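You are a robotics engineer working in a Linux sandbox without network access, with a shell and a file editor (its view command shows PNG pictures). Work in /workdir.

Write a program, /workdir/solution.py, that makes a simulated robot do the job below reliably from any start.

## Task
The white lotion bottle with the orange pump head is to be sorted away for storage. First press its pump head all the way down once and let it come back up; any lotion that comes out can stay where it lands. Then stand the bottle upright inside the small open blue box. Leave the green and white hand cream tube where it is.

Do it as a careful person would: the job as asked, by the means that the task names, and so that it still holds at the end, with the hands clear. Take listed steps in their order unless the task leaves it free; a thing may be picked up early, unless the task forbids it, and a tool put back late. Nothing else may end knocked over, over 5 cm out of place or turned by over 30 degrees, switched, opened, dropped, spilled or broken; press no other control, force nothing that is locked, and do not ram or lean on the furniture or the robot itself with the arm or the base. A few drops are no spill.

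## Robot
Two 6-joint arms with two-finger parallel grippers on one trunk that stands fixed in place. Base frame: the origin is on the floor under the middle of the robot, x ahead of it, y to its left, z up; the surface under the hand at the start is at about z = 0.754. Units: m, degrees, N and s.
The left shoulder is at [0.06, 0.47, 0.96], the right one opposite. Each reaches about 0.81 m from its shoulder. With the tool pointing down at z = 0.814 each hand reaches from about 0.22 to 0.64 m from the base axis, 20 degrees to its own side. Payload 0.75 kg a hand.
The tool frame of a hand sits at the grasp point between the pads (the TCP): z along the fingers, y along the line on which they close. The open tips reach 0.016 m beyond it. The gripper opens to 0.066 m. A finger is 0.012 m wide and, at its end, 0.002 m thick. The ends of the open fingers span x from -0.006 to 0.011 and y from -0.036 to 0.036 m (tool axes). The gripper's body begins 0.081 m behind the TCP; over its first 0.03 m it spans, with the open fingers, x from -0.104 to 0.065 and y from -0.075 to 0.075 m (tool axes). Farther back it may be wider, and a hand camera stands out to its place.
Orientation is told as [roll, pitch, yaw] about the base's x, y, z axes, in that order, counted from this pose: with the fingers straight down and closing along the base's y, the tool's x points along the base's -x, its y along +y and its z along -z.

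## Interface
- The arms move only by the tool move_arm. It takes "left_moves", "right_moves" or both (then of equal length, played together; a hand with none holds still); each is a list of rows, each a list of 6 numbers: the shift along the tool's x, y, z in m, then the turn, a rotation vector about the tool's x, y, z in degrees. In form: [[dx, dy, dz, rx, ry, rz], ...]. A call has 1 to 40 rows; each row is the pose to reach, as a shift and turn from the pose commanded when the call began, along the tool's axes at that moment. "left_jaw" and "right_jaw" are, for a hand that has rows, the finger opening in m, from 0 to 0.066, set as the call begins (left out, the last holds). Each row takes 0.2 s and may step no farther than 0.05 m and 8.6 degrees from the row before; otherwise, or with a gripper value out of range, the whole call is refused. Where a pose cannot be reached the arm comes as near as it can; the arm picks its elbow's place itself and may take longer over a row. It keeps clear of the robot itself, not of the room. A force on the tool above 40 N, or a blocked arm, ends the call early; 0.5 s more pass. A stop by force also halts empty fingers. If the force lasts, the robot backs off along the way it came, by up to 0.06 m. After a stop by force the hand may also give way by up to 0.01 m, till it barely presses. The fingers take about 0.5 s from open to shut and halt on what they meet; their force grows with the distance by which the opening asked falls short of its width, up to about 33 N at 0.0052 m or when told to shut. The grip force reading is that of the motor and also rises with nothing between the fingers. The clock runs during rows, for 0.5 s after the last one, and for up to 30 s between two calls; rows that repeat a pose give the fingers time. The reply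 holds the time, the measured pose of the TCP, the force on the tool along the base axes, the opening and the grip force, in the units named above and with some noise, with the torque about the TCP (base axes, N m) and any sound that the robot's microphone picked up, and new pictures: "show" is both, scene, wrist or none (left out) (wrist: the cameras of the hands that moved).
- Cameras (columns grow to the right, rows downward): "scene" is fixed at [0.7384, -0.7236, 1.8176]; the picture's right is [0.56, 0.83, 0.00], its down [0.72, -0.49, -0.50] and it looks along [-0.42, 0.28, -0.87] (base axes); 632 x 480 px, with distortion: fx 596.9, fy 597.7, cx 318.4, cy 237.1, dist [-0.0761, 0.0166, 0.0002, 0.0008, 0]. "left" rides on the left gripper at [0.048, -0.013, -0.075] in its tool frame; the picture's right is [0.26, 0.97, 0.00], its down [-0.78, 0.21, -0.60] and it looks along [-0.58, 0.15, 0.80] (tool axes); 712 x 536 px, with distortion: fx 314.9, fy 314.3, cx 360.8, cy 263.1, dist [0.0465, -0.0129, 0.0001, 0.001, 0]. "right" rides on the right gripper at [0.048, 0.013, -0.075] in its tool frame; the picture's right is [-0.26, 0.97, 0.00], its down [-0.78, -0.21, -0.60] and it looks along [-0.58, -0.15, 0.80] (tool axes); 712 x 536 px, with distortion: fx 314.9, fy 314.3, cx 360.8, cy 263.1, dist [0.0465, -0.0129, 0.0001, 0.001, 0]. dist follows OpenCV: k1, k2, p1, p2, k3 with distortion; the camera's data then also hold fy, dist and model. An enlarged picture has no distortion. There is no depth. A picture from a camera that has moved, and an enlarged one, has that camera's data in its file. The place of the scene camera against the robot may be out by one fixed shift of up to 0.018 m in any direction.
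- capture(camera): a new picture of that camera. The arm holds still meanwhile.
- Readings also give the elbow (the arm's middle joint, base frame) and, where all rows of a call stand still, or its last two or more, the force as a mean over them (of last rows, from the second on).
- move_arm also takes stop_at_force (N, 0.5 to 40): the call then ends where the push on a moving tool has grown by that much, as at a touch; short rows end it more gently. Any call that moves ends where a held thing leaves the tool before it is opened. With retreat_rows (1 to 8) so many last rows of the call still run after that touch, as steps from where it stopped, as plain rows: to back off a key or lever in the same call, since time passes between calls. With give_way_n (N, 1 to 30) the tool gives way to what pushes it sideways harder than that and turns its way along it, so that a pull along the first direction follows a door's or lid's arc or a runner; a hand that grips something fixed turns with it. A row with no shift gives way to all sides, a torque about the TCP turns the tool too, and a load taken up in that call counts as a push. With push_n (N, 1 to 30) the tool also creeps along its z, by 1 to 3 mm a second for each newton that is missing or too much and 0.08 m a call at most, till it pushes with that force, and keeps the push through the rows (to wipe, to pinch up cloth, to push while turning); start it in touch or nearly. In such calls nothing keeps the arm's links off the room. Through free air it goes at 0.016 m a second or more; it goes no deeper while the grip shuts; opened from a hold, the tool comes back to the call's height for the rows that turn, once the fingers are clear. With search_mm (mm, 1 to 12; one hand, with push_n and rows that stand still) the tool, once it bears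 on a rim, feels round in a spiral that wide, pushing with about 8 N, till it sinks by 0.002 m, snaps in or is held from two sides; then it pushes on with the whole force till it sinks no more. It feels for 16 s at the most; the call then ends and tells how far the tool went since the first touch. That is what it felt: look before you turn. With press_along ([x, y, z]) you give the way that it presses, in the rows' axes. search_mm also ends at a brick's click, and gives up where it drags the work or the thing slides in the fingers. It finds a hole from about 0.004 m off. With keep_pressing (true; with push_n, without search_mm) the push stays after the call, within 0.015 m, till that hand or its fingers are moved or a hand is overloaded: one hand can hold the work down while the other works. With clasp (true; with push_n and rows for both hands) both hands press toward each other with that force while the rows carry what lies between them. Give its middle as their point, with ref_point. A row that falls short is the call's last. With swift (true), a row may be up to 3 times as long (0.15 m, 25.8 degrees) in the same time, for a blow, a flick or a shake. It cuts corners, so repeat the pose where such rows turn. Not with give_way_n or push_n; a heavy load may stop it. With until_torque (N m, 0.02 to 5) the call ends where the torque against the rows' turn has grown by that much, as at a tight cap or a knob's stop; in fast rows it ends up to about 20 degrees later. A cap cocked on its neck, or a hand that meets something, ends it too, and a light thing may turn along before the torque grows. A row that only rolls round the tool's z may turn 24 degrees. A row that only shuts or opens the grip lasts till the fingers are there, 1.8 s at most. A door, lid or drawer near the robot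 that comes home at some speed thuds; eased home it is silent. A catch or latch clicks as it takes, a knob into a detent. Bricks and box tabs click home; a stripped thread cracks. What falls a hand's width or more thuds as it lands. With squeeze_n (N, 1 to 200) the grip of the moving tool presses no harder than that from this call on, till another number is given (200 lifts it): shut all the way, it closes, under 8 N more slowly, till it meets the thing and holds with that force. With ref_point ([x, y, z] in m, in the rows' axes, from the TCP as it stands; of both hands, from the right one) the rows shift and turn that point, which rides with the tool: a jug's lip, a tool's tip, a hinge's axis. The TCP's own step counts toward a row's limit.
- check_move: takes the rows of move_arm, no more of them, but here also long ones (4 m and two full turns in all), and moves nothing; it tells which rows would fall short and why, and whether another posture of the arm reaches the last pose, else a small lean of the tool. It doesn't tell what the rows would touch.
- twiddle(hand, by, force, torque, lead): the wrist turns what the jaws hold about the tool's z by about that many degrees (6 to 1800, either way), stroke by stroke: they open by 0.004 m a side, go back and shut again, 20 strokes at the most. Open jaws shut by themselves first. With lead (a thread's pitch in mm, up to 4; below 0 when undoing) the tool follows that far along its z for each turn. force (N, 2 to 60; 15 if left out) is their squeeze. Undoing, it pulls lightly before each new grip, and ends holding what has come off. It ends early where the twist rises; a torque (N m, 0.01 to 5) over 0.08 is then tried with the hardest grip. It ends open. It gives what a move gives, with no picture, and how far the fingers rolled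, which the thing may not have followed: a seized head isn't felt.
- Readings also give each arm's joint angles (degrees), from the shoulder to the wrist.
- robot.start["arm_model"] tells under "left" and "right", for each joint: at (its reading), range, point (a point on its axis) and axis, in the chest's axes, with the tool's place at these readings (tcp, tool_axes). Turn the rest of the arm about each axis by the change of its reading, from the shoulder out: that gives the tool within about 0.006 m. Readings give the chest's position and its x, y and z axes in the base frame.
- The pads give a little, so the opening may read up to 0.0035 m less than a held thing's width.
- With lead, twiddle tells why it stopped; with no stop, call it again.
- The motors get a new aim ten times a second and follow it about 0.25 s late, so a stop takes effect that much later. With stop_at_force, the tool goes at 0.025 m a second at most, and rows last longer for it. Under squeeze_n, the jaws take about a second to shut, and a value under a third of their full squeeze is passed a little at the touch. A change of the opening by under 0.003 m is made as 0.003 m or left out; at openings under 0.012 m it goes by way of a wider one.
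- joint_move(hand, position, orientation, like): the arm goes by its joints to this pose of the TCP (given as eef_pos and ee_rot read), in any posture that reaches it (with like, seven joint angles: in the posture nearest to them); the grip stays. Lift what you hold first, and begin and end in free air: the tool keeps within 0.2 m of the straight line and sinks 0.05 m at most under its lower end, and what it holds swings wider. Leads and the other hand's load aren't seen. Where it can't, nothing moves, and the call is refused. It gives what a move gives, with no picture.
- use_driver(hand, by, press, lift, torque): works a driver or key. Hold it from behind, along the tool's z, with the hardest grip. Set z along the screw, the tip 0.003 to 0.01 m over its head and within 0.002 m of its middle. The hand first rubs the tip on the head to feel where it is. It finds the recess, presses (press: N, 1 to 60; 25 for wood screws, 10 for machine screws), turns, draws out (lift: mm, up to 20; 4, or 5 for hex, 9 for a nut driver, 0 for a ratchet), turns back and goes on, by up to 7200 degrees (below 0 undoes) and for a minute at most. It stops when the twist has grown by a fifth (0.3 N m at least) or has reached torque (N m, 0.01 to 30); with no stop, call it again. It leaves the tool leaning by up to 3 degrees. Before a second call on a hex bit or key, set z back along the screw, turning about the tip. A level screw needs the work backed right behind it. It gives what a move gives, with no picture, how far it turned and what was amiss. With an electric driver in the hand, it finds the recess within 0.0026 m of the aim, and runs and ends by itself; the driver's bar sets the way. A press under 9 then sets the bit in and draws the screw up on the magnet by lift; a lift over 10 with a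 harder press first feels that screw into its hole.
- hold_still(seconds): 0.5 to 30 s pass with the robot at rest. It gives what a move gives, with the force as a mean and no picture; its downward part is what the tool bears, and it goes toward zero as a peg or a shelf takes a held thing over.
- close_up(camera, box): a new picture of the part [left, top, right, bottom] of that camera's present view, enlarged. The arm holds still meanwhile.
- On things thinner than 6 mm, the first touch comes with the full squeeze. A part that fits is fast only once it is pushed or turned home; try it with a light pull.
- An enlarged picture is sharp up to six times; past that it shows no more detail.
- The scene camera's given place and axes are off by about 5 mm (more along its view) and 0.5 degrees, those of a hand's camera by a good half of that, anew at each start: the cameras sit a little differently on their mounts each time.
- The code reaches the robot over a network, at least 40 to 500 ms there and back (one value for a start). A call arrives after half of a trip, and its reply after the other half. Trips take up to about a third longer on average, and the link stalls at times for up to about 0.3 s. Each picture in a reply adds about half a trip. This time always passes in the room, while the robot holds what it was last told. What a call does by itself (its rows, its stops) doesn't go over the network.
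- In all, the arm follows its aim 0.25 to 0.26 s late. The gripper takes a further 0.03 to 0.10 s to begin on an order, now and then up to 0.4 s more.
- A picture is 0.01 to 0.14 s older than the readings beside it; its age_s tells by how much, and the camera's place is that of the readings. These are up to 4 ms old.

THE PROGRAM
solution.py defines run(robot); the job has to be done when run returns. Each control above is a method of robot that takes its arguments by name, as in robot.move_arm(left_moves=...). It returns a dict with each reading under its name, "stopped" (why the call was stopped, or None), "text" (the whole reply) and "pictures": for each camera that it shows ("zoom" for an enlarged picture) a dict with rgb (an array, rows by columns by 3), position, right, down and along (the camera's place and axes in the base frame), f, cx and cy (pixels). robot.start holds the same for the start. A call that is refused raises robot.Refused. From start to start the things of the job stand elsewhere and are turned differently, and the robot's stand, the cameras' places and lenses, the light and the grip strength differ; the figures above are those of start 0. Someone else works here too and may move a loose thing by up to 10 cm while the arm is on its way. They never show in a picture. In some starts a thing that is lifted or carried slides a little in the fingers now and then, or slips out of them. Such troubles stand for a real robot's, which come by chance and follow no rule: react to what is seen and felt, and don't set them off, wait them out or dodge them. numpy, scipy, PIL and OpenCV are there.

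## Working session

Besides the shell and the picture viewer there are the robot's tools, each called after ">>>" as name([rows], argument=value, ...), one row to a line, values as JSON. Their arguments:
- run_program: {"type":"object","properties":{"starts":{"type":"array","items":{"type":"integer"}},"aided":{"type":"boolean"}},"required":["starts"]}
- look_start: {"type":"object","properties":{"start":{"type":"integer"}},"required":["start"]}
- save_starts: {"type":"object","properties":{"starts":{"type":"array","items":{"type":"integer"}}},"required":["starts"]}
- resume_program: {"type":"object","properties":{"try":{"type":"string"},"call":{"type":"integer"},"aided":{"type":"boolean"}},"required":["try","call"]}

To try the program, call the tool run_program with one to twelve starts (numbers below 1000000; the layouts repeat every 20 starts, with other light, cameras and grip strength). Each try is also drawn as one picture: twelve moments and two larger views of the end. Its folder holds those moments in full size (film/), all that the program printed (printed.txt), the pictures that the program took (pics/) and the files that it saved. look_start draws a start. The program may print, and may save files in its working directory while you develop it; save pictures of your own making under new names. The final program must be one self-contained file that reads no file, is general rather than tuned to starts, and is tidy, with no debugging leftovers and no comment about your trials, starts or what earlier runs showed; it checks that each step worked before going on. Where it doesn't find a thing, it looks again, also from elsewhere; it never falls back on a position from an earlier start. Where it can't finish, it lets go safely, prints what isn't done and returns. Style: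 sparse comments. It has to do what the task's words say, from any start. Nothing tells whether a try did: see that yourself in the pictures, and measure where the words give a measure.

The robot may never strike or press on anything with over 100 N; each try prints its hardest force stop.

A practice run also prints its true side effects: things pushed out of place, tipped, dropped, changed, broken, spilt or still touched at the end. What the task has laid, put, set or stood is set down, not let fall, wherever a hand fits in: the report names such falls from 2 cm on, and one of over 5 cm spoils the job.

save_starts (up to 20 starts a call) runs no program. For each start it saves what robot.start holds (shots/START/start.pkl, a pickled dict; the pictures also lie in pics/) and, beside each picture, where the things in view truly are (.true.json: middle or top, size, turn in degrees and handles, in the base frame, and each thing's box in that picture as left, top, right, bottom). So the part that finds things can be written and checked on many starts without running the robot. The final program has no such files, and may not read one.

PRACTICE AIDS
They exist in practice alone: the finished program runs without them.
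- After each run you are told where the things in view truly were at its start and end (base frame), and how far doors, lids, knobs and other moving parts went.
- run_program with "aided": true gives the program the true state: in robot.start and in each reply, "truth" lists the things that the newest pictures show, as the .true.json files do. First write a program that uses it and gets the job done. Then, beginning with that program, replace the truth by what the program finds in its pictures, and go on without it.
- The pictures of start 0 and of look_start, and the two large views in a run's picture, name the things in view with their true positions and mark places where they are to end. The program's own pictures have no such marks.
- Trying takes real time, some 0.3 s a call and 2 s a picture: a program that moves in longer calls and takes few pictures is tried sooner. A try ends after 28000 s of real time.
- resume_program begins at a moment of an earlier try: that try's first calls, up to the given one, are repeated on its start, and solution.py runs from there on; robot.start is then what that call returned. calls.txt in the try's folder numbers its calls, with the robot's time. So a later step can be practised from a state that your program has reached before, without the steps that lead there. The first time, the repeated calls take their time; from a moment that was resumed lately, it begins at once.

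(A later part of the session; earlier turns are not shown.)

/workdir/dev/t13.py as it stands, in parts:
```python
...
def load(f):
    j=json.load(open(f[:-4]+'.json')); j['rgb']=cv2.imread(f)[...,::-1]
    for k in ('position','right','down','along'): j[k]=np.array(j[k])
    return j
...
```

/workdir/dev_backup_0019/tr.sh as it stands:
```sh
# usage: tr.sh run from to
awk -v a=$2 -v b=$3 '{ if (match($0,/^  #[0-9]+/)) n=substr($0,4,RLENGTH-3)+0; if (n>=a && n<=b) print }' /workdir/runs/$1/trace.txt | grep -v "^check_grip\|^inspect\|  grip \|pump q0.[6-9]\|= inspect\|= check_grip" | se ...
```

>>> run_program(starts=[2000,3101,4202,5303,6404,7505,8606,9707,10808,11909,13010,14111], aided=true)

```text
start 2000: the program ran to its end; ended at 104 s after 105 calls; force stops 0; side effects: none; picture: runs/025_start2000/film.png
truly, at the start (base frame, m): body lotion pump bottle pump middle [0.457, -0.372, 0.955], slid to -0.0 (shut 0.0, open 0.013); body lotion pump bottle middle [0.447, -0.374, 0.846], turned -169.0 degrees; card box top [0.299, -0.604, 0.761], turned 174.0 degrees; gift box middle [0.299, -0.604, 0.783], turned 174.0 degrees
truly, at the end (base frame, m): body lotion pump bottle pump middle [0.308, -0.612, 0.959], slid to -0.0 (shut 0.0, open 0.013); body lotion pump bottle middle [0.299, -0.607, 0.85], turned 148.0 degrees; gift box middle [0.299, -0.604, 0.783], turned 174.0 degrees
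truly, parts that move: body lotion pump bottle pump slides from 0 (shut) to 13 (open) mm: -0 at the start, -0 to 13 on the way, -0 at the end
maxF 34 cpu 8 presses 1 presslean 1.6 lean 1.8 later sunk 0.0 rim [-0.   0.9] final [ 0.  -3.   0.2]

start 3101: the program ran to its end; ended at 103 s after 118 calls; force stops 1, the hardest at 40 N; side effects: none; picture: runs/025_start3101/film.png
truly, at the start (base frame, m): body lotion pump bottle pump middle [0.365, 0.04, 0.94], slid to -0.0 (shut 0.0, open 0.013); body lotion pump bottle middle [0.359, 0.048, 0.83], turned 128.0 degrees; card box top [0.549, 0.0, 0.745], turned -25.0 degrees; hand cream tube middle [0.305, 0.154, 0.811], turned -51.0 degrees
truly, at the end (base frame, m): body lotion pump bottle pump middle [0.558, -0.005, 0.944], slid to -0.0 (shut 0.0, open 0.013); body lotion pump bottle middle [0.549, -0.001, 0.834], turned 160.0 degrees; card box top [0.549, 0.0, 0.745], turned -25.0 degrees; hand cream tube middle [0.305, 0.154, 0.811], turned -51.0 degrees
truly, parts that move: body lotion pump bottle pump slides from 0 (shut) to 13 (open) mm: -0 at the start, -0 to 13 on the way, -0 at the end; binder clip jaw turns from 0 (shut) to 40 (open) degrees: -0 at the start, -0 to -0 on the way, -0 at the end
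maxF 34 cpu 8 presses 1 presslean 1.2 lean 3.6 later sunk 0.0 rim [ 1.9 -3.1] final [ 0.  -1.   0.2]

start 4202: the program ran to its end; ended at 138 s after 113 calls; force stops 0; side effects: none; picture: runs/025_start4202/film.png
truly, at the start (base frame, m): body lotion pump bottle pump middle [0.454, -0.772, 0.957], slid to -0.0 (shut 0.0, open 0.013); body lotion pump bottle middle [0.461, -0.765, 0.847], turned 44.0 degrees; card box top [0.194, -0.865, 0.763], turned -167.0 degrees
truly, at the end (base frame, m): body lotion pump bottle pump middle [0.184, -0.868, 0.961], slid to -0.0 (shut 0.0, open 0.013); body lotion pump bottle middle [0.193, -0.864, 0.851], turned 26.0 degrees; gift box middle [0.193, -0.865, 0.785], turned -167.0 degrees
truly, parts that move: body lotion pump bottle pump slides from 0 (shut) to 13 (open) mm: -0 at the start, -0 to 13 on the way, -0 at the end; binder clip jaw turns from 0 (shut) to 40 (open) degrees: -0 at the start, -0 to -0 on the way, -0 at the end
maxF 31 cpu 9 presses 1 presslean 1.5 lean 2.7 later sunk 0.0 rim [-1.  -3.6] final [ 0.   1.  -0.3]

start 5303: the program ran to its end; ended at 108 s after 126 calls; force stops 0; side effects: none; picture: runs/025_start5303/film.png
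truly, at the start (base frame, m): body lotion pump bottle pump middle [0.26, -0.222, 0.955], slid to -0.0 (shut 0.0, open 0.013); body lotion pump bottle middle [0.257, -0.232, 0.845], turned -110.0 degrees; card box top [0.315, -0.402, 0.761], turned -173.0 degrees; binder clip middle [0.562, -0.544, 1.155], turned -9.0 degrees; binder clip jaw middle [0.56, -0.551, 1.163], turned to -0.0 degrees (shut 0.0, open 40.0); gift box middle [0.315, -0.402, 0.783], turned -173.0 degrees
truly, at the end (base frame, m): body lotion pump bottle pump middle [0.324, -0.4, 0.959], slid to -0.0 (shut 0.0, open 0.013); body lotion pump bottle middle [0.315, -0.404, 0.849], turned -157.0 degrees; binder clip middle [0.562, -0.544, 1.155], turned -9.0 degrees; binder clip jaw middle [0.56, -0.551, 1.163], turned to -0.0 degrees (shut 0.0, open 40.0); gift box middle [0.315, -0.402, 0.783], turned -173.0 degrees; hand cream tube middle [0.277, -0.019, 0.827], turned -89.0 degrees
truly, parts that move: body lotion pump bottle pump slides from 0 (shut) to 13 (open) mm: -0 at the start, -0 to 13 on the way, -0 at the end; binder clip jaw turns from 0 (shut) to 40 (open) degrees: -0 at the start, -0 to -0 on the way, -0 at the end
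Trying again: the bottle slipped out of the fingers
maxF 35 cpu 9 presses 1 presslean 1.5 lean 1.9 later sunk 0.0 rim [-0.1 -2. ] final [ 0.  -2.  -0.3]

start 6404: the program ran to its end; ended at 165 s after 140 calls; force stops 0; side effects: none; picture: runs/025_start6404/film.png
truly, at the start (base frame, m): body lotion pump bottle pump middle [0.469, 0.179, 0.947], slid to -0.0 (shut 0.0, open 0.013); body lotion pump bottle middle [0.478, 0.183, 0.837], turned 24.0 degrees; card box top [0.486, -0.056, 0.753], turned -102.0 degrees; hand cream tube middle [0.321, 0.26, 0.819], turned -44.0 degrees; gift box middle [0.486, -0.056, 0.775], turned -102.0 degrees
truly, at the end (base frame, m): body lotion pump bottle pump middle [0.477, -0.065, 0.951], slid to -0.0 (shut 0.0, open 0.013); body lotion pump bottle middle [0.486, -0.06, 0.841], turned 29.0 degrees; hand cream tube middle [0.321, 0.26, 0.819], turned -44.0 degrees
truly, parts that move: body lotion pump bottle pump slides from 0 (shut) to 13 (open) mm: -0 at the start, -0 to 13 on the way, -0 at the end
maxF 32 cpu 10 presses 1 presslean 1.9 lean 3.8 later sunk 0.0 rim [ 0.9 -1.3] final [ 0.  -4.  -0.3]

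start 7505: the program ran to its end; ended at 139 s after 135 calls; force stops 0; side effects: none; picture: runs/025_start7505/film.png
truly, at the start (base frame, m): body lotion pump bottle pump middle [0.435, 0.071, 0.939], slid to -0.0 (shut 0.0, open 0.013); body lotion pump bottle middle [0.434, 0.081, 0.829], turned 97.0 degrees; card box top [0.576, -0.206, 0.744], turned -141.0 degrees; white plastic pouch middle [0.269, 0.597, 0.747]; clear tape middle [0.314, 0.548, 0.749]; hand cream tube middle [0.283, 0.06, 0.81], turned -47.0 degrees; gift box middle [0.576, -0.206, 0.766], turned -141.0 degrees
truly, at the end (base frame, m): body lotion pump bottle pump middle [0.576, -0.218, 0.943], slid to -0.0 (shut 0.0, open 0.013); body lotion pump bottle middle [0.578, -0.208, 0.833], turned 77.0 degrees; card box top [0.576, -0.206, 0.744], turned -141.0 degrees; hand cream tube middle [0.283, 0.06, 0.81], turned -47.0 degrees
truly, parts that move: body lotion pump bottle pump slides from 0 (shut) to 13 (open) mm: -0 at the start, -0 to 13 on the way, -0 at the end; binder clip jaw turns from 0 (shut) to 40 (open) degrees: -0 at the start, -0 to -0 on the way, -0 at the end
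maxF 34 cpu 11 presses 1 presslean 2.3 lean 2.3 later sunk 0.0 rim [ 4.9 -4. ] final [ 2.  -2.   0.2]

start 8606: the program ran to its end; ended at 133 s after 117 calls; force stops 0; side effects: none; picture: runs/025_start8606/film.png
truly, at the start (base frame, m): body lotion pump bottle pump middle [0.387, 0.109, 0.941], slid to -0.0 (shut 0.0, open 0.013); body lotion pump bottle middle [0.395, 0.115, 0.831], turned 40.0 degrees; card box top [0.495, -0.061, 0.747], turned -11.0 degrees; hand cream tube middle [0.27, 0.118, 0.813], turned -45.0 degrees; gift box middle [0.495, -0.061, 0.769], turned -11.0 degrees
truly, at the end (base frame, m): body lotion pump bottle pump middle [0.491, -0.07, 0.945], slid to -0.0 (shut 0.0, open 0.013); body lotion pump bottle middle [0.495, -0.061, 0.835], turned 64.0 degrees; card box top [0.495, -0.061, 0.747], turned -11.0 degrees; hand cream tube middle [0.27, 0.118, 0.813], turned -45.0 degrees
truly, parts that move: body lotion pump bottle pump slides from 0 (shut) to 13 (open) mm: -0 at the start, -0 to 13 on the way, -0 at the end; binder clip jaw turns from 0 (shut) to 40 (open) degrees: -0 at the start, -0 to -0 on the way, -0 at the end
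maxF 31 cpu 9 presses 1 presslean 1.4 lean 3.5 later sunk 0.0 rim [ 1.8 -2. ] final [ 0.   0.  -0.3]

start 9707: the program ran to its end; ended at 232 s after 204 calls; force stops 0; side effects: none; picture: runs/025_start9707/film.png
truly, at the start (base frame, m): body lotion pump bottle pump middle [0.432, 0.136, 0.953], slid to -0.0 (shut 0.0, open 0.013); body lotion pump bottle middle [0.432, 0.146, 0.843], turned 90.0 degrees; card box top [0.63, -0.065, 0.759], turned -162.0 degrees; hand cream tube middle [0.412, 0.291, 0.825], turned -44.0 degrees
truly, at the end (base frame, m): body lotion pump bottle pump middle [0.624, -0.071, 0.957], slid to -0.0 (shut 0.0, open 0.013); body lotion pump bottle middle [0.629, -0.063, 0.847], turned 57.0 degrees; hand cream tube middle [0.412, 0.291, 0.825], turned -44.0 degrees
truly, parts that move: body lotion pump bottle pump slides from 0 (shut) to 13 (open) mm: -0 at the start, -0 to 13 on the way, -0 at the end; binder clip jaw turns from 0 (shut) to 40 (open) degrees: -0 at the start, -0 to -0 on the way, -0 at the end
Trying again: the bottle slipped out of the fingers
maxF 33 cpu 16 presses 1 presslean 0.8 lean 2.8 later sunk 0.0 rim [0.  2.7] final [-1.   2.  -0.3]

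start 10808: the program ran to its end; ended at 108 s after 115 calls; force stops 0; side effects: none; picture: runs/025_start10808/film.png
truly, at the start (base frame, m): body lotion pump bottle pump middle [0.228, 0.201, 0.949], slid to -0.0 (shut 0.0, open 0.013); body lotion pump bottle middle [0.23, 0.191, 0.839], turned -79.0 degrees; card box top [0.503, 0.041, 0.755], turned 173.0 degrees; hand cream tube middle [0.198, 0.325, 0.821], turned -43.0 degrees; clear tape middle [0.207, 0.584, 0.76]
truly, at the end (base frame, m): body lotion pump bottle pump middle [0.5, 0.048, 0.953], slid to -0.0 (shut 0.0, open 0.013); body lotion pump bottle middle [0.506, 0.04, 0.843], turned -51.0 degrees; card box top [0.503, 0.041, 0.755], turned 173.0 degrees; hand cream tube middle [0.198, 0.325, 0.821], turned -43.0 degrees
truly, parts that move: body lotion pump bottle pump slides from 0 (shut) to 13 (open) mm: -0 at the start, -0 to 13 on the way, -0 at the end; binder clip jaw turns from 0 (shut) to 40 (open) degrees: -0 at the start, -0 to -0 on the way, -0 at the end
maxF 31 cpu 10 presses 1 presslean 1.8 lean 2.8 later sunk 0.0 rim [ 0.3 -1.1] final [ 3.  -1.  -0.3]

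start 11909: the program ran to its end; ended at 108 s after 126 calls; force stops 0; side effects: none; picture: runs/025_start11909/film.png
truly, at the start (base frame, m): body lotion pump bottle pump middle [0.446, 0.204, 0.944], slid to -0.0 (shut 0.0, open 0.013); body lotion pump bottle middle [0.456, 0.204, 0.834], turned 5.0 degrees; card box top [0.463, -0.057, 0.75], turned 87.0 degrees; hand cream tube middle [0.311, 0.217, 0.816], turned -46.0 degrees; gift box middle [0.463, -0.057, 0.772], turned 87.0 degrees
truly, at the end (base frame, m): body lotion pump bottle pump middle [0.457, -0.052, 0.948], slid to -0.0 (shut 0.0, open 0.013); body lotion pump bottle middle [0.466, -0.057, 0.838], turned -34.0 degrees; card box top [0.463, -0.057, 0.75], turned 87.0 degrees; hand cream tube middle [0.311, 0.217, 0.816], turned -46.0 degrees
truly, parts that move: body lotion pump bottle pump slides from 0 (shut) to 13 (open) mm: -0 at the start, -0 to 13 on the way, -0 at the end; binder clip jaw turns from 0 (shut) to 40 (open) degrees: -0 at the start, -0 to -0 on the way, -0 at the end
maxF 31 cpu 9 presses 1 presslean 1.6 lean 3.8 later sunk 0.0 rim [ 0.  -2.3] final [ 3.   0.  -0.3]

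start 13010: the program ran to its end; ended at 133 s after 128 calls; force stops 0; side effects: none; picture: runs/025_start13010/film.png
truly, at the start (base frame, m): body lotion pump bottle pump middle [0.446, -0.013, 0.942], slid to -0.0 (shut 0.0, open 0.013); body lotion pump bottle middle [0.441, -0.005, 0.832], turned 122.0 degrees; card box top [0.566, -0.087, 0.747], turned -49.0 degrees; hand cream tube middle [0.275, 0.088, 0.813], turned -51.0 degrees
truly, at the end (base frame, m): body lotion pump bottle pump middle [0.574, -0.098, 0.946], slid to -0.0 (shut 0.0, open 0.013); body lotion pump bottle middle [0.568, -0.09, 0.836], turned 128.0 degrees; card box top [0.566, -0.087, 0.748], turned -49.0 degrees; hand cream tube middle [0.275, 0.088, 0.813], turned -51.0 degrees
truly, parts that move: body lotion pump bottle pump slides from 0 (shut) to 13 (open) mm: -0 at the start, -0 to 13 on the way, -0 at the end; binder clip jaw turns from 0 (shut) to 40 (open) degrees: -0 at the start, -0 to -0 on the way, -0 at the end
maxF 34 cpu 9 presses 1 presslean 2.0 lean 2.4 later sunk 0.0 rim [ 2.  -2.1] final [ 2.  -3.  -0.8]

start 14111: the program ran to its end; ended at 180 s after 169 calls; force stops 0; side effects: none; picture: runs/025_start14111/film.png
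truly, at the start (base frame, m): body lotion pump bottle pump middle [0.535, 0.089, 0.953], slid to -0.0 (shut 0.0, open 0.013); body lotion pump bottle middle [0.534, 0.079, 0.843], turned -93.0 degrees; card box top [0.587, -0.143, 0.758], turned 22.0 degrees; white plastic pouch middle [0.241, 0.6, 0.76]; clear tape middle [0.285, 0.55, 0.763]; hand cream tube middle [0.402, 0.128, 0.824], turned -48.0 degrees
truly, at the end (base frame, m): body lotion pump bottle pump middle [0.587, -0.131, 0.957], slid to -0.0 (shut 0.0, open 0.013); body lotion pump bottle middle [0.586, -0.14, 0.847], turned -93.0 degrees; card box top [0.587, -0.143, 0.758], turned 22.0 degrees; hand cream tube middle [0.402, 0.128, 0.824], turned -48.0 degrees
truly, parts that move: body lotion pump bottle pump slides from 0 (shut) to 13 (open) mm: -0 at the start, -0 to 13 on the way, -0 at the end; binder clip jaw turns from 0 (shut) to 40 (open) degrees: -0 at the start, -0 to -0 on the way, -0 at the end
maxF 34 cpu 12 presses 1 presslean 1.4 lean 2.1 later sunk 0.0 rim [0.7 1.9] final [-1.   3.   0.2]
```

>>> run_program(starts=[15212,16313,17414,18515,19616,20717,21818,22919,24002,25104,26208,27309], aided=true)

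```text
start 15212: the program ran to its end; ended at 155 s after 144 calls; force stops 0; side effects: none; picture: runs/026_start15212/film.png
truly, at the start (base frame, m): body lotion pump bottle pump middle [0.436, 0.23, 0.954], slid to -0.0 (shut 0.0, open 0.013); body lotion pump bottle middle [0.426, 0.232, 0.844], turned 169.0 degrees; card box top [0.468, -0.115, 0.76], turned -44.0 degrees; hand cream tube middle [0.283, 0.289, 0.826], turned -50.0 degrees; gift box middle [0.468, -0.115, 0.782], turned -44.0 degrees
truly, at the end (base frame, m): body lotion pump bottle pump middle [0.477, -0.116, 0.958], slid to -0.0 (shut 0.0, open 0.013); body lotion pump bottle middle [0.467, -0.116, 0.848], turned -177.0 degrees; hand cream tube middle [0.283, 0.289, 0.826], turned -50.0 degrees; gift box middle [0.468, -0.115, 0.782], turned -44.0 degrees
truly, parts that move: body lotion pump bottle pump slides from 0 (shut) to 13 (open) mm: -0 at the start, -0 to 13 on the way, -0 at the end
maxF 35 cpu 11 presses 1 presslean 2.4 lean 3.6 later sunk 0.0 rim [-2.1  0. ] final [-1.  -1.  -0.3]

start 16313: the program ran to its end; ended at 125 s after 124 calls; force stops 0; side effects: none; picture: runs/026_start16313/film.png
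truly, at the start (base frame, m): body lotion pump bottle pump middle [0.491, 0.103, 0.952], slid to -0.0 (shut 0.0, open 0.013); body lotion pump bottle middle [0.501, 0.101, 0.842], turned -12.0 degrees; card box top [0.483, -0.072, 0.758], turned -64.0 degrees; hand cream tube middle [0.296, 0.156, 0.824], turned -45.0 degrees; gift box middle [0.483, -0.072, 0.78], turned -64.0 degrees
truly, at the end (base frame, m): body lotion pump bottle pump middle [0.473, -0.067, 0.956], slid to -0.0 (shut 0.0, open 0.013); body lotion pump bottle middle [0.481, -0.073, 0.846], turned -35.0 degrees; hand cream tube middle [0.296, 0.156, 0.824], turned -45.0 degrees
truly, parts that move: body lotion pump bottle pump slides from 0 (shut) to 13 (open) mm: -0 at the start, -0 to 13 on the way, -0 at the end; binder clip jaw turns from 0 (shut) to 40 (open) degrees: -0 at the start, -0 to -0 on the way, -0 at the end
maxF 29 cpu 9 presses 1 presslean 0.8 lean 4.2 later sunk 0.0 rim [-2.  -1.9] final [-2.  -1.  -0.3]

start 17414: the program ran to its end; ended at 135 s after 128 calls; force stops 0; side effects: none; picture: runs/026_start17414/film.png
truly, at the start (base frame, m): body lotion pump bottle pump middle [0.569, -0.694, 0.957], slid to -0.0 (shut 0.0, open 0.013); body lotion pump bottle middle [0.567, -0.704, 0.847], turned -101.0 degrees; card box top [0.356, -0.95, 0.762], turned 56.0 degrees; hand cream tube middle [0.509, -0.603, 0.828], turned -94.0 degrees
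truly, at the end (base frame, m): body lotion pump bottle pump middle [0.361, -0.949, 0.961], slid to -0.0 (shut 0.0, open 0.013); body lotion pump bottle middle [0.352, -0.954, 0.851], turned -156.0 degrees; card box top [0.355, -0.95, 0.762], turned 56.0 degrees
truly, parts that move: body lotion pump bottle pump slides from 0 (shut) to 13 (open) mm: -0 at the start, -0 to 13 on the way, -0 at the end; binder clip jaw turns from 0 (shut) to 40 (open) degrees: -0 at the start, -0 to -0 on the way, -0 at the end
maxF 31 cpu 10 presses 1 presslean 1.4 lean 4.2 later sunk 0.0 rim [ 1.6 -2.7] final [-3.  -4.   0.2]

start 18515: the program ran to its end; ended at 100 s after 108 calls; force stops 0; side effects: none; picture: runs/026_start18515/film.png
truly, at the start (base frame, m): body lotion pump bottle pump middle [0.362, -0.219, 0.957], slid to -0.0 (shut 0.0, open 0.013); body lotion pump bottle middle [0.37, -0.213, 0.847], turned 35.0 degrees; card box top [0.284, -0.492, 0.762], turned 25.0 degrees; binder clip middle [0.572, -0.657, 1.156], turned -9.0 degrees; binder clip jaw middle [0.571, -0.664, 1.165], turned to -0.0 degrees (shut 0.0, open 40.0); gift box middle [0.284, -0.492, 0.784], turned 25.0 degrees; glue stick middle [0.554, -0.74, 1.197], turned -179.0 degrees; muscle gel tube middle [0.634, -0.738, 1.204], turned -179.0 degrees; bandage roll middle [0.702, -0.655, 1.171]; white plastic pouch middle [0.597, 0.273, 0.765]
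truly, at the end (base frame, m): body lotion pump bottle pump middle [0.278, -0.493, 0.961], slid to -0.0 (shut 0.0, open 0.013); body lotion pump bottle middle [0.288, -0.492, 0.851], turned 2.0 degrees; card box top [0.284, -0.492, 0.763], turned 25.0 degrees; gift box middle [0.284, -0.492, 0.785], turned 25.0 degrees; glue stick middle [0.554, -0.74, 1.197], turned -179.0 degrees; muscle gel tube middle [0.634, -0.738, 1.204], turned -179.0 degrees
truly, parts that move: body lotion pump bottle pump slides from 0 (shut) to 13 (open) mm: -0 at the start, -0 to 13 on the way, -0 at the end; binder clip jaw turns from 0 (shut) to 40 (open) degrees: -0 at the start, -0 to -0 on the way, -0 at the end
maxF 34 cpu 9 presses 1 presslean 1.4 lean 1.9 later sunk 0.0 rim [ 2.1 -0. ] final [ 4.   0.  -0.8]

start 19616: the program ran to its end; ended at 225 s after 168 calls; force stops 0; side effects: none; picture: runs/026_start19616/film.png
truly, at the start (base frame, m): body lotion pump bottle pump middle [0.466, -0.014, 0.946], slid to -0.0 (shut 0.0, open 0.013); body lotion pump bottle middle [0.475, -0.013, 0.836], turned 10.0 degrees; card box top [0.621, -0.194, 0.751], turned 102.0 degrees; hand cream tube middle [0.314, 0.111, 0.817], turned -45.0 degrees
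truly, at the end (base frame, m): body lotion pump bottle pump middle [0.611, -0.193, 0.95], slid to -0.0 (shut 0.0, open 0.013); body lotion pump bottle middle [0.62, -0.193, 0.84], turned 1.0 degrees; card box top [0.621, -0.194, 0.752], turned 103.0 degrees; hand cream tube middle [0.314, 0.111, 0.817], turned -45.0 degrees
truly, parts that move: body lotion pump bottle pump slides from 0 (shut) to 13 (open) mm: -0 at the start, -0 to 13 on the way, -0 at the end; binder clip jaw turns from 0 (shut) to 40 (open) degrees: -0 at the start, -0 to -0 on the way, -0 at the end
Trying again: the bottle has slid in the fingers
maxF 35 cpu 11 presses 1 presslean 1.1 lean 3.2 later sunk 0.0 rim [-0.1  0.9] final [-1.   1.  -0.8]

start 20717: the program ran to its end; ended at 124 s after 116 calls; force stops 0; side effects: none; picture: runs/026_start20717/film.png
truly, at the start (base frame, m): body lotion pump bottle pump middle [0.426, 0.274, 0.944], slid to -0.0 (shut 0.0, open 0.013); body lotion pump bottle middle [0.416, 0.272, 0.834], turned -170.0 degrees; card box top [0.399, 0.102, 0.75], turned -118.0 degrees; hand cream tube middle [0.232, 0.336, 0.816], turned -44.0 degrees; gift box middle [0.399, 0.102, 0.772], turned -118.0 degrees; clear tape middle [0.253, 0.586, 0.755]
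truly, at the end (base frame, m): body lotion pump bottle pump middle [0.41, 0.099, 0.948], slid to -0.0 (shut 0.0, open 0.013); body lotion pump bottle middle [0.401, 0.1, 0.838], turned 171.0 degrees; card box top [0.399, 0.102, 0.75], turned -118.0 degrees; hand cream tube middle [0.232, 0.336, 0.816], turned -44.0 degrees; gift box middle [0.399, 0.102, 0.772], turned -118.0 degrees; clear tape middle [0.253, 0.586, 0.755]
truly, parts that move: body lotion pump bottle pump slides from 0 (shut) to 13 (open) mm: -0 at the start, -0 to 13 on the way, -0 at the end
maxF 36 cpu 9 presses 1 presslean 1.2 lean 2.6 later sunk 0.0 rim [ 3.  -3.1] final [ 2.  -2.  -0.3]

start 21818: the program ran to its end; ended at 218 s after 253 calls; force stops 10, the hardest at 40 N; side effects: none; picture: runs/026_start21818/film.png
truly, at the start (base frame, m): body lotion pump bottle pump middle [0.424, 0.174, 0.947], slid to -0.0 (shut 0.0, open 0.013); body lotion pump bottle middle [0.43, 0.181, 0.837], turned 50.0 degrees; card box top [0.609, -0.038, 0.753], turned 139.0 degrees; hand cream tube middle [0.428, 0.312, 0.819], turned -46.0 degrees
truly, at the end (base frame, m): body lotion pump bottle pump middle [0.597, -0.044, 0.951], slid to -0.0 (shut 0.0, open 0.013); body lotion pump bottle middle [0.606, -0.039, 0.841], turned 35.0 degrees; card box top [0.606, -0.038, 0.753], turned 138.0 degrees; hand cream tube middle [0.428, 0.312, 0.819], turned -46.0 degrees
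truly, parts that move: body lotion pump bottle pump slides from 0 (shut) to 13 (open) mm: -0 at the start, -0 to 13 on the way, -0 at the end; binder clip jaw turns from 0 (shut) to 40 (open) degrees: -0 at the start, -0 to -0 on the way, -0 at the end
maxF 35 cpu 27 presses 1 presslean 1.4 lean 5.0 later sunk 0.0 rim [-6.6  7.3] final [ 0.  -1.  -0.3]

start 22919: the program ran to its end; ended at 142 s after 118 calls; force stops 0; side effects: none; picture: runs/026_start22919/film.png
truly, at the start (base frame, m): body lotion pump bottle pump middle [0.325, 0.266, 0.942], slid to -0.0 (shut 0.0, open 0.013); body lotion pump bottle middle [0.329, 0.275, 0.832], turned 64.0 degrees; card box top [0.603, 0.391, 0.748], turned -169.0 degrees; binder clip middle [0.564, 0.58, 1.142], turned 86.0 degrees; glue stick middle [0.648, 0.57, 1.182], turned -84.0 degrees; hand cream tube middle [0.115, 0.368, 0.838], turned 16.0 degrees; muscle gel tube middle [0.639, 0.649, 1.19], turned -84.0 degrees
truly, at the end (base frame, m): body lotion pump bottle pump middle [0.606, 0.377, 0.946], slid to -0.0 (shut 0.0, open 0.013); body lotion pump bottle middle [0.604, 0.387, 0.836], turned 103.0 degrees; card box top [0.603, 0.391, 0.748], turned -169.0 degrees; binder clip middle [0.564, 0.58, 1.142], turned 86.0 degrees; binder clip jaw middle [0.571, 0.58, 1.15], turned to -0.0 degrees (shut 0.0, open 40.0); hand cream tube middle [0.112, 0.367, 0.832], turned 16.0 degrees; bandage roll middle [0.55, 0.71, 1.157]; glue stick middle [0.648, 0.57, 1.182], turned -84.0 degrees; muscle gel tube middle [0.639, 0.649, 1.19], turned -84.0 degrees; oil dropper bottle middle [0.631, 0.719, 1.174], turned -76.0 degrees; lid middle [0.631, 0.719, 1.208], turned -76.0 degrees
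truly, parts that move: body lotion pump bottle pump slides from 0 (shut) to 13 (open) mm: -0 at the start, -0 to 13 on the way, -0 at the end; binder clip jaw turns from 0 (shut) to 40 (open) degrees: -0 at the start, -0 to -0 on the way, -0 at the end
maxF 37 cpu 9 presses 1 presslean 1.9 lean 2.4 later sunk 0.0 rim [0.9 0.7] final [ 1.  -4.  -0.3]

start 24002: the program ran to its end; ended at 153 s after 169 calls; force stops 0; side effects: none; picture: runs/026_start24002/film.png
truly, at the start (base frame, m): body lotion pump bottle pump middle [0.456, 0.13, 0.941], slid to -0.0 (shut 0.0, open 0.013); body lotion pump bottle middle [0.449, 0.137, 0.831], turned 134.0 degrees; card box top [0.548, -0.131, 0.747], turned -77.0 degrees; hand cream tube middle [0.311, 0.255, 0.813], turned -51.0 degrees; gift box middle [0.548, -0.131, 0.769], turned -77.0 degrees
truly, at the end (base frame, m): body lotion pump bottle pump middle [0.555, -0.138, 0.945], slid to -0.0 (shut 0.0, open 0.013); body lotion pump bottle middle [0.548, -0.131, 0.835], turned 136.0 degrees; card box top [0.548, -0.131, 0.747], turned -77.0 degrees; hand cream tube middle [0.311, 0.255, 0.813], turned -51.0 degrees
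truly, parts that move: body lotion pump bottle pump slides from 0 (shut) to 13 (open) mm: -0 at the start, -0 to 13 on the way, -0 at the end; binder clip jaw turns from 0 (shut) to 40 (open) degrees: -0 at the start, -0 to -0 on the way, -0 at the end
maxF 30 cpu 12 presses 1 presslean 1.6 lean 4.9 later sunk 0.0 rim [ 1.9 -0.1] final [ 0.   0.  -0.3]

start 25104: the program ran to its end; ended at 146 s after 150 calls; force stops 0; side effects: none; picture: runs/026_start25104/film.png
truly, at the start (base frame, m): body lotion pump bottle pump middle [0.469, 0.179, 0.945], slid to -0.0 (shut 0.0, open 0.013); body lotion pump bottle middle [0.478, 0.183, 0.835], turned 24.0 degrees; card box top [0.486, -0.056, 0.751], turned -102.0 degrees; hand cream tube middle [0.321, 0.26, 0.817], turned -44.0 degrees
truly, at the end (base frame, m): body lotion pump bottle pump middle [0.478, -0.062, 0.949], slid to -0.0 (shut 0.0, open 0.013); body lotion pump bottle middle [0.487, -0.057, 0.839], turned 24.0 degrees; hand cream tube middle [0.321, 0.26, 0.817], turned -44.0 degrees
truly, parts that move: body lotion pump bottle pump slides from 0 (shut) to 13 (open) mm: -0 at the start, -0 to 13 on the way, -0 at the end; binder clip jaw turns from 0 (shut) to 40 (open) degrees: -0 at the start, -0 to -0 on the way, -0 at the end
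maxF 33 cpu 10 presses 1 presslean 2.5 lean 3.0 later sunk 0.0 rim [ 0.9 -0.3] final [ 1.  -1.  -0.3]

start 26208: the program ran to its end; ended at 151 s after 123 calls; force stops 0; side effects: none; picture: runs/026_start26208/film.png
truly, at the start (base frame, m): body lotion pump bottle pump middle [0.599, -0.461, 0.957], slid to -0.0 (shut 0.0, open 0.013); body lotion pump bottle middle [0.589, -0.463, 0.847], turned -169.0 degrees; card box top [0.439, -0.735, 0.762], turned 83.0 degrees
truly, at the end (base frame, m): body lotion pump bottle pump middle [0.45, -0.739, 0.961], slid to -0.0 (shut 0.0, open 0.013); body lotion pump bottle middle [0.441, -0.735, 0.851], turned 156.0 degrees; gift box middle [0.439, -0.735, 0.784], turned 83.0 degrees
truly, parts that move: body lotion pump bottle pump slides from 0 (shut) to 13 (open) mm: -0 at the start, -0 to 13 on the way, -0 at the end; binder clip jaw turns from 0 (shut) to 40 (open) degrees: -0 at the start, -0 to -0 on the way, -0 at the end
maxF 31 cpu 9 presses 1 presslean 1.3 lean 2.4 later sunk 0.0 rim [ 1.9 -1. ] final [2.  0.  0.2]

start 27309: the program ran to its end; ended at 125 s after 122 calls; force stops 0; side effects: none; picture: runs/026_start27309/film.png
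truly, at the start (base frame, m): body lotion pump bottle pump middle [0.446, 0.204, 0.953], slid to -0.0 (shut 0.0, open 0.013); body lotion pump bottle middle [0.456, 0.204, 0.843], turned 5.0 degrees; card box top [0.463, -0.057, 0.759], turned 87.0 degrees; hand cream tube middle [0.311, 0.217, 0.825], turned -46.0 degrees
truly, at the end (base frame, m): body lotion pump bottle pump middle [0.458, -0.051, 0.957], slid to -0.0 (shut 0.0, open 0.013); body lotion pump bottle middle [0.466, -0.057, 0.847], turned -34.0 degrees; card box top [0.463, -0.057, 0.759], turned 87.0 degrees; hand cream tube middle [0.311, 0.217, 0.825], turned -46.0 degrees
truly, parts that move: body lotion pump bottle pump slides from 0 (shut) to 13 (open) mm: -0 at the start, -0 to 13 on the way, -0 at the end; binder clip jaw turns from 0 (shut) to 40 (open) degrees: -0 at the start, -0 to -0 on the way, -0 at the end
maxF 31 cpu 9 presses 1 presslean 1.8 lean 3.8 later sunk 0.0 rim [ 0.  -2.9] final [ 3.   0.  -0.3]
```

```bash
cd /workdir && f() { sed "s/stopped in row \([0-9]*\) ([a-z]* hand): the/STOP\1/; s/on the tool passed its l[a-z]*//; s/\['foot-box/fb/; s/'\]//; s/ sunk -*0.0$//; s/  */ /g; s/w 0.03[0-9]* [0-9.]* //" | cut -c1-150; }; grep " F " runs/025_start3101/trace.txt | grep -B3 -A2 "stopped" | f; echo; awk '/^take right/{f=1} f' runs/026_start21818/trace.txt | grep "foot-box\|^take\|^enter\|^lower" | f | cut -d'|' -f1 | head -42
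```

```text
 #35 31.9 l 3 [360.6 53.2 950.2] [ 0.8 -30.5 -55.4] F [-1.4 -1.5 22.3] w 0.0 13.9 j-0,38 | [359. 48. 906.1] lean 0.0 sunk 11.8
 #37 33.3 l 3 [360.4 52.7 949.3] [ 1. -30.5 -55.6] F [ 2.1 -2.5 25.7] w 0.0 13.7 j-1,37 | [359. 48. 906.6] lean 0.0 sunk 12.7
 #39 34.7 l 3 [360.6 52.7 948.8] [ 1. -30.7 -55.5] F [ 5.5 -8.4 32.7] w 0.0 13.5 j-1,37 | [359. 48. 906.2] lean 0.0 sunk 13.0
 #41 36.0 l 3 [360.9 51.9 956. ] [ 0.8 -31.8 -55.4] F [-0.1 0.9 6.2] w 0.0014 2.8 j-0,37 STOP3 force a | [359. 48. 906.2] lean 0.0 sunk 5.9
 #42 37.1 l 3 [359.5 55. 962. ] [ 0.8 -29.4 -55.3] F [-4.1 6.9 -5. ] w 0.0003 0.3 j-0,41 | [357.3 50.3 906.7] lean 1.2 sunk 1.0
 #43 38.3 l 3 [360.4 55. 969.3] [ 1.2 -28.4 -55.6] F [-2.5 6.2 -6.7] w 0.0 0.1 j-1,44 | [359. 48. 906.2] lean 0.0

take right tilt 60 heads [59.4 38.6] cost 2.8
 #127 118.8 r 4 [489. 30.3 915.9] [ -1.7 -59.5 61.6] F [-10.3 -10.5 5.4] j79,12 fb [-120. 71. -4.3] 
 #129 120.9 r 6 [487.4 28.5 914. ] [ -0.8 -56.7 61.1] F [ 0.9 1.6 -10. ] j62,14 fb [-122. 70. -4.3] 
 #131 122.6 r 4 [487.6 32. 930.9] [ 0. -58.1 60.8] F [ 9.2 8.2 -11.3] j62,14 fb [-120.3 78.6 13.3] 
 #135 124.8 r 3 [497.6 25.7 933.9] [ -0.4 -57.9 59.5] F [ 1. 2.1 -12.3] j57,14 fb [-109.1 70.7 16.3] 
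enter_box 
 #141 128.7 r 7 [498.9 25.2 988.2] [ -0.1 -57.6 58.8] F [ -0.1 1.6 -12.7] j36,20 fb [-109.1 73.7 72.3] 
 #143 130.9 r 7 [ 548.5 1.9 1019.2] [ 0. -60.2 50.7] F [-15.7 -12.5 -6.2] j23,20 fb [-54.6 58.3 104.7] 
 #145 133.4 r 8 [600.2 -13.9 985.3] [ 0. -57.9 42.4] F [-18.4 -14.1 -5.6] j7,22 fb [-6.3 39.5 71.5] 
 #147 134.9 r 3 [620.5 -21.5 985.5] [ 0.4 -57.3 39.2] F [-24.1 -17.1 -7.5] j3,25 fb [11.9 30.6 71.4] 
 #153 138.4 r 4 [609.9 -35.4 936.1] [ -0.8 -52.7 40.3] F [-19.5 -15. -4.8] j3,23 STOP4 force fb [-6.6 7.3 21.4] 
 #159 142.5 r 7 [609.9 -34.2 938. ] [ -0.2 -52.9 39.8] F [-0.9 -1.6 -0.7] j3,23 STOP7 force fb [-7.3 9.1 23.4] 
 #165 146.7 r 7 [608.7 -34.5 936.5] [ 0. -52.5 39.6] F [ 0.6 -1.2 -0.2] j3,23 STOP7 force fb [-9.4 9.1 21.9] 
 #171 150.7 r 7 [607. -34.8 932.8] [ 0.5 -52.1 39.4] F [ 20.7 17.8 -18. ] j4,23 fb [-12.3 8. 18.5] 
 #173 152.1 r 7 [606.8 -35.1 932.5] [ 0.2 -51.9 39.7] F [ 1.5 0.6 -1.7] j4,23 STOP3 force fb [-13.4 7.3 17.6] 
 #179 156.2 r 7 [604.7 -37.4 925.2] [ -0.1 -51.4 39.9] F [-3.8 -2.2 -2.6] j4,22 STOP6 force fb [-15.4 3.4 10.6] 
 #185 160.1 r 8 [603.1 -38.5 921.5] [ 0.1 -51.2 39.7] F [ 4. 3.5 -0.6] j4,22 STOP7 force fb [-17.2 2.4 6.7] 
 #191 163.7 r 8 [601.5 -39.6 917.2] [ 0.3 -50.6 39.6] F [-1.8 -1.5 -1. ] j4,22 STOP6 force fb [-21. 0.3 2.8] 
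 #197 167.6 r 9 [598.6 -40.5 917.8] [ 0.7 -50.4 39.5] F [4.2 3.4 0.3] j5,22 STOP7 force fb [-23. -0.6 2.8] 
 #203 171.6 r 9 [598.1 -41.4 919.3] [ 0.7 -50.5 39.3] F [3.7 3.9 0.4] j4,22 STOP8 force fb [-23.1 -1.6 4.8] 
 #209 175.9 r 9 [596.8 -42.3 927.9] [ 0.4 -51.1 39.7] F [ 3.5 2.4 -0.7] j5,22 STOP9 force fb [-21.1 -1.6 13.2] 
 #215 180.5 r 8 [596.6 -41.3 962.1] [ 0.6 -54. 39.8] F [17.9 14.9 -8.1] j6,21 fb [-14.6 4.9 47.8] 
 #217 182.4 r 5 [595.8 -44.2 996. ] [ -0.5 -57.1 40.4] F [21.6 15.8 -6.4] j4,21 fb [-8.4 7.6 82.4] 
 #219 184.7 r 7 [556.5 -12.6 993.3] [ -1.6 -57.3 40.9] F [20.5 18.5 -5.2] j-13,19 fb [-48.1 40.5 79.4] 
 #225 188.9 r 7 [ 593.1 -46.5 1003.1] [ 0. -59.1 39.8] F [-18.5 -12.1 -4.4] j5,18 fb [-7.5 8.3 89.6] 
 #227 190.6 r 4 [606.5 -49.6 979.6] [ -0.3 -57.3 39.9] F [-20.1 -14.6 -6. ] j7,19 fb [ 2.7 1.5 65.4] 
lower 
 #233 194.1 r 3 [606.3 -50.6 969.4] [ -0.2 -57.6 39.5] F [1.2 2.9 2.3] j7,16 fb [ 2.7 1.6 55.4] 
 #234 195.3 r 3 [604.7 -51.9 953. ] [ -1.2 -57.6 40.4] F [3.1 1.5 2.4] j7,14 fb [ 2.6 -1.3 38.9] 
 #235 196.5 r 3 [603.9 -51.3 936.7] [ -0.4 -57.2 39.6] F [3.3 1.9 2.3] j8,12 fb [ 0.7 0.6 22.4] 
 #236 197.8 r 3 [604.9 -50.5 920.4] [ -0.4 -57.2 39.7] F [3.2 2.1 2.1] j10,10 fb [1.7 0.5 6.4] 
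 #237 199.0 r 3 [603.1 -51. 915. ] [ -0.9 -57.6 40.2] F [5.3 1.4 2.8] j11,8 fb [-0.3 -1.3 0.9] 
 #238 200.2 r 3 [603.4 -51. 914.9] [ -0.9 -58.1 40.1] F [4.6 2. 4.8] j12,8 fb [-0.3 -1.3 0.9] 
 #239 201.4 r 3 [603.2 -50.8 914.9] [ -1.1 -58.1 40.4] F [-11.5 -6.2 4.6] j12,8 fb [-0.3 -1.4 0.8] 
 #240 202.7 r 3 [603.7 -50.5 914.8] [ -1. -58. 40.5] F [-10.5 -4.1 6.1] j14,8 fb [-0.3 -0.3 0.9] 
 #241 203.9 r 3 [604.2 -50.1 914.7] [ -1. -58.3 40.5] F [-7. -2.9 9.5] j15,8 fb [-1.1 -0.4 0.8] 
 #243 205.6 r 4 [601.3 -52.3 905.9] [ -0.5 -56.2 39.9] F [0.5 0. 0.9] w 0.066 0.1 j12,9 fb [-0.9 0. 0.3] 
```

```bash
cd /workdir && cat > dev/t19.py <<'EOF'
import re,glob,sys,pickle,numpy as np
from scipy.spatial.transform import Rotation as R
np.set_printoptions(precision=0,suppress=True,linewidth=200)
st=pickle.load(open('shots/0/start.pkl','rb')); SH={h[0]:1000*np.add(st['chest position'],st['arm_model'][h]['point'][1]) for h in('left','right')}
out=[]
for pre in sys.argv[1:]:
  for f in sorted(glob.glob('runs/%s*/trace.txt'%pre)):
    on=False; rows=[]
    for l in open(f):
        if l.startswith('enter_box'): on=True
        if l.startswith(('lower','put_back')) and on: break
        m=re.search(r' ([lr]) \d+ \[([^\]]*)\] \[([^\]]*)\] F \[([^\]]*)\].* j(-?\d+),(-?\d+).*foot-box \[([^\]]*)\]',l)
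        if m and on:
            if 'stopped' in l: break
            p=np.array(m[2].split(),float)-SH[m[1]]; z=-R.from_euler('xyz',np.array(m[3].split(),float),degrees=True).as_matrix()[:,2]
            fb=np.array(m[7].split(),float); u=p[:2]/np.hypot(*p[:2])
            rows.append((np.linalg.norm(p-200*z),np.hypot(*p[:2])-np.hypot(*(p[:2]-fb[:2])),fb[2],float(m[6]),np.linalg.norm(np.array(m[4].split(),float))))
    if rows: A=np.array(rows); out.append((A[:,0].max(),f[5:-10],A[-1,0],A[:,1],A[:,2],A[:,3].min(),A[:,4].max()))
print(len(out))
for o in sorted(out,key=lambda o:-o[0])[:16]: print('%.0f %s end %.0f dr %s z %s j%.0f F%.0f'%o)
EOF
python3 dev/t19.py 018 019 020 023 024 025 026
```

```text
71
570 026_start15212 end 568 dr [-136. -129.  -81.  -35.    4.    3.   -1.] z [47. 76. 94. 72. 70. 70. 63.] j19 F35
566 019_start43 end 566 dr [-126. -113.  -53.   -5.    4.    2.] z [ 41.  75. 100.  72.  74.  64.] j26 F35
566 026_start21818 end 566 dr [-30.  -3.  20.  28.] z [ 72. 105.  72.  71.] j20 F30
558 025_start8606 end 558 dr [-155. -148.  -92.  -40.   -4.   -1.] z [48. 72. 86. 66. 65. 66.] j28 F29
555 020_start63 end 555 dr [-117.  -60.   -9.    8.    1.] z [ 75. 101.  77.  76.  65.] j24 F31
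554 019_start46 end 554 dr [-154. -146. -147.  -98.  -45.   -2.] z [49. 78. 76. 75. 68. 65.] j22 F31
549 018_start27 end 549 dr [-40. -37. -25. -10.   3.] z [61. 71. 83. 84. 66.] j30 F22
548 019_start47 end 548 dr [-39. -27. -10.   3.] z [63. 79. 89. 67.] j30 F24
547 025_start3101 end 547 dr [-118. -111.  -63.  -22.    5.] z [47. 75. 96. 66. 71.] j25 F29
546 024_start164 end 546 dr [-104.  -97.  -52.  -11.   -3.] z [38. 67. 89. 62. 64.] j37 F29
545 026_start16313 end 545 dr [-98. -92. -51. -17.  12.   2.] z [43. 70. 96. 68. 72. 66.] j30 F26
544 018_start33 end 544 dr [-90. -87. -45.  -7.  13.   3.] z [60. 74. 96. 74. 79. 65.] j18 F28
544 025_start10808 end 544 dr [-125. -119.  -62.  -14.    1.] z [46. 65. 85. 66. 63.] j39 F27
543 019_start49 end 543 dr [-108. -100.  -58.  -15.   -1.] z [38. 69. 80. 58. 59.] j34 F26
542 026_start27309 end 542 dr [-114. -107.  -67.  -27.   -4.] z [41. 70. 82. 62. 62.] j36 F26
542 020_start67 end 542 dr [-41. -24.  -9.   0.   6.   5.] z [65. 72. 72. 77. 84. 71.] j28 F27
```

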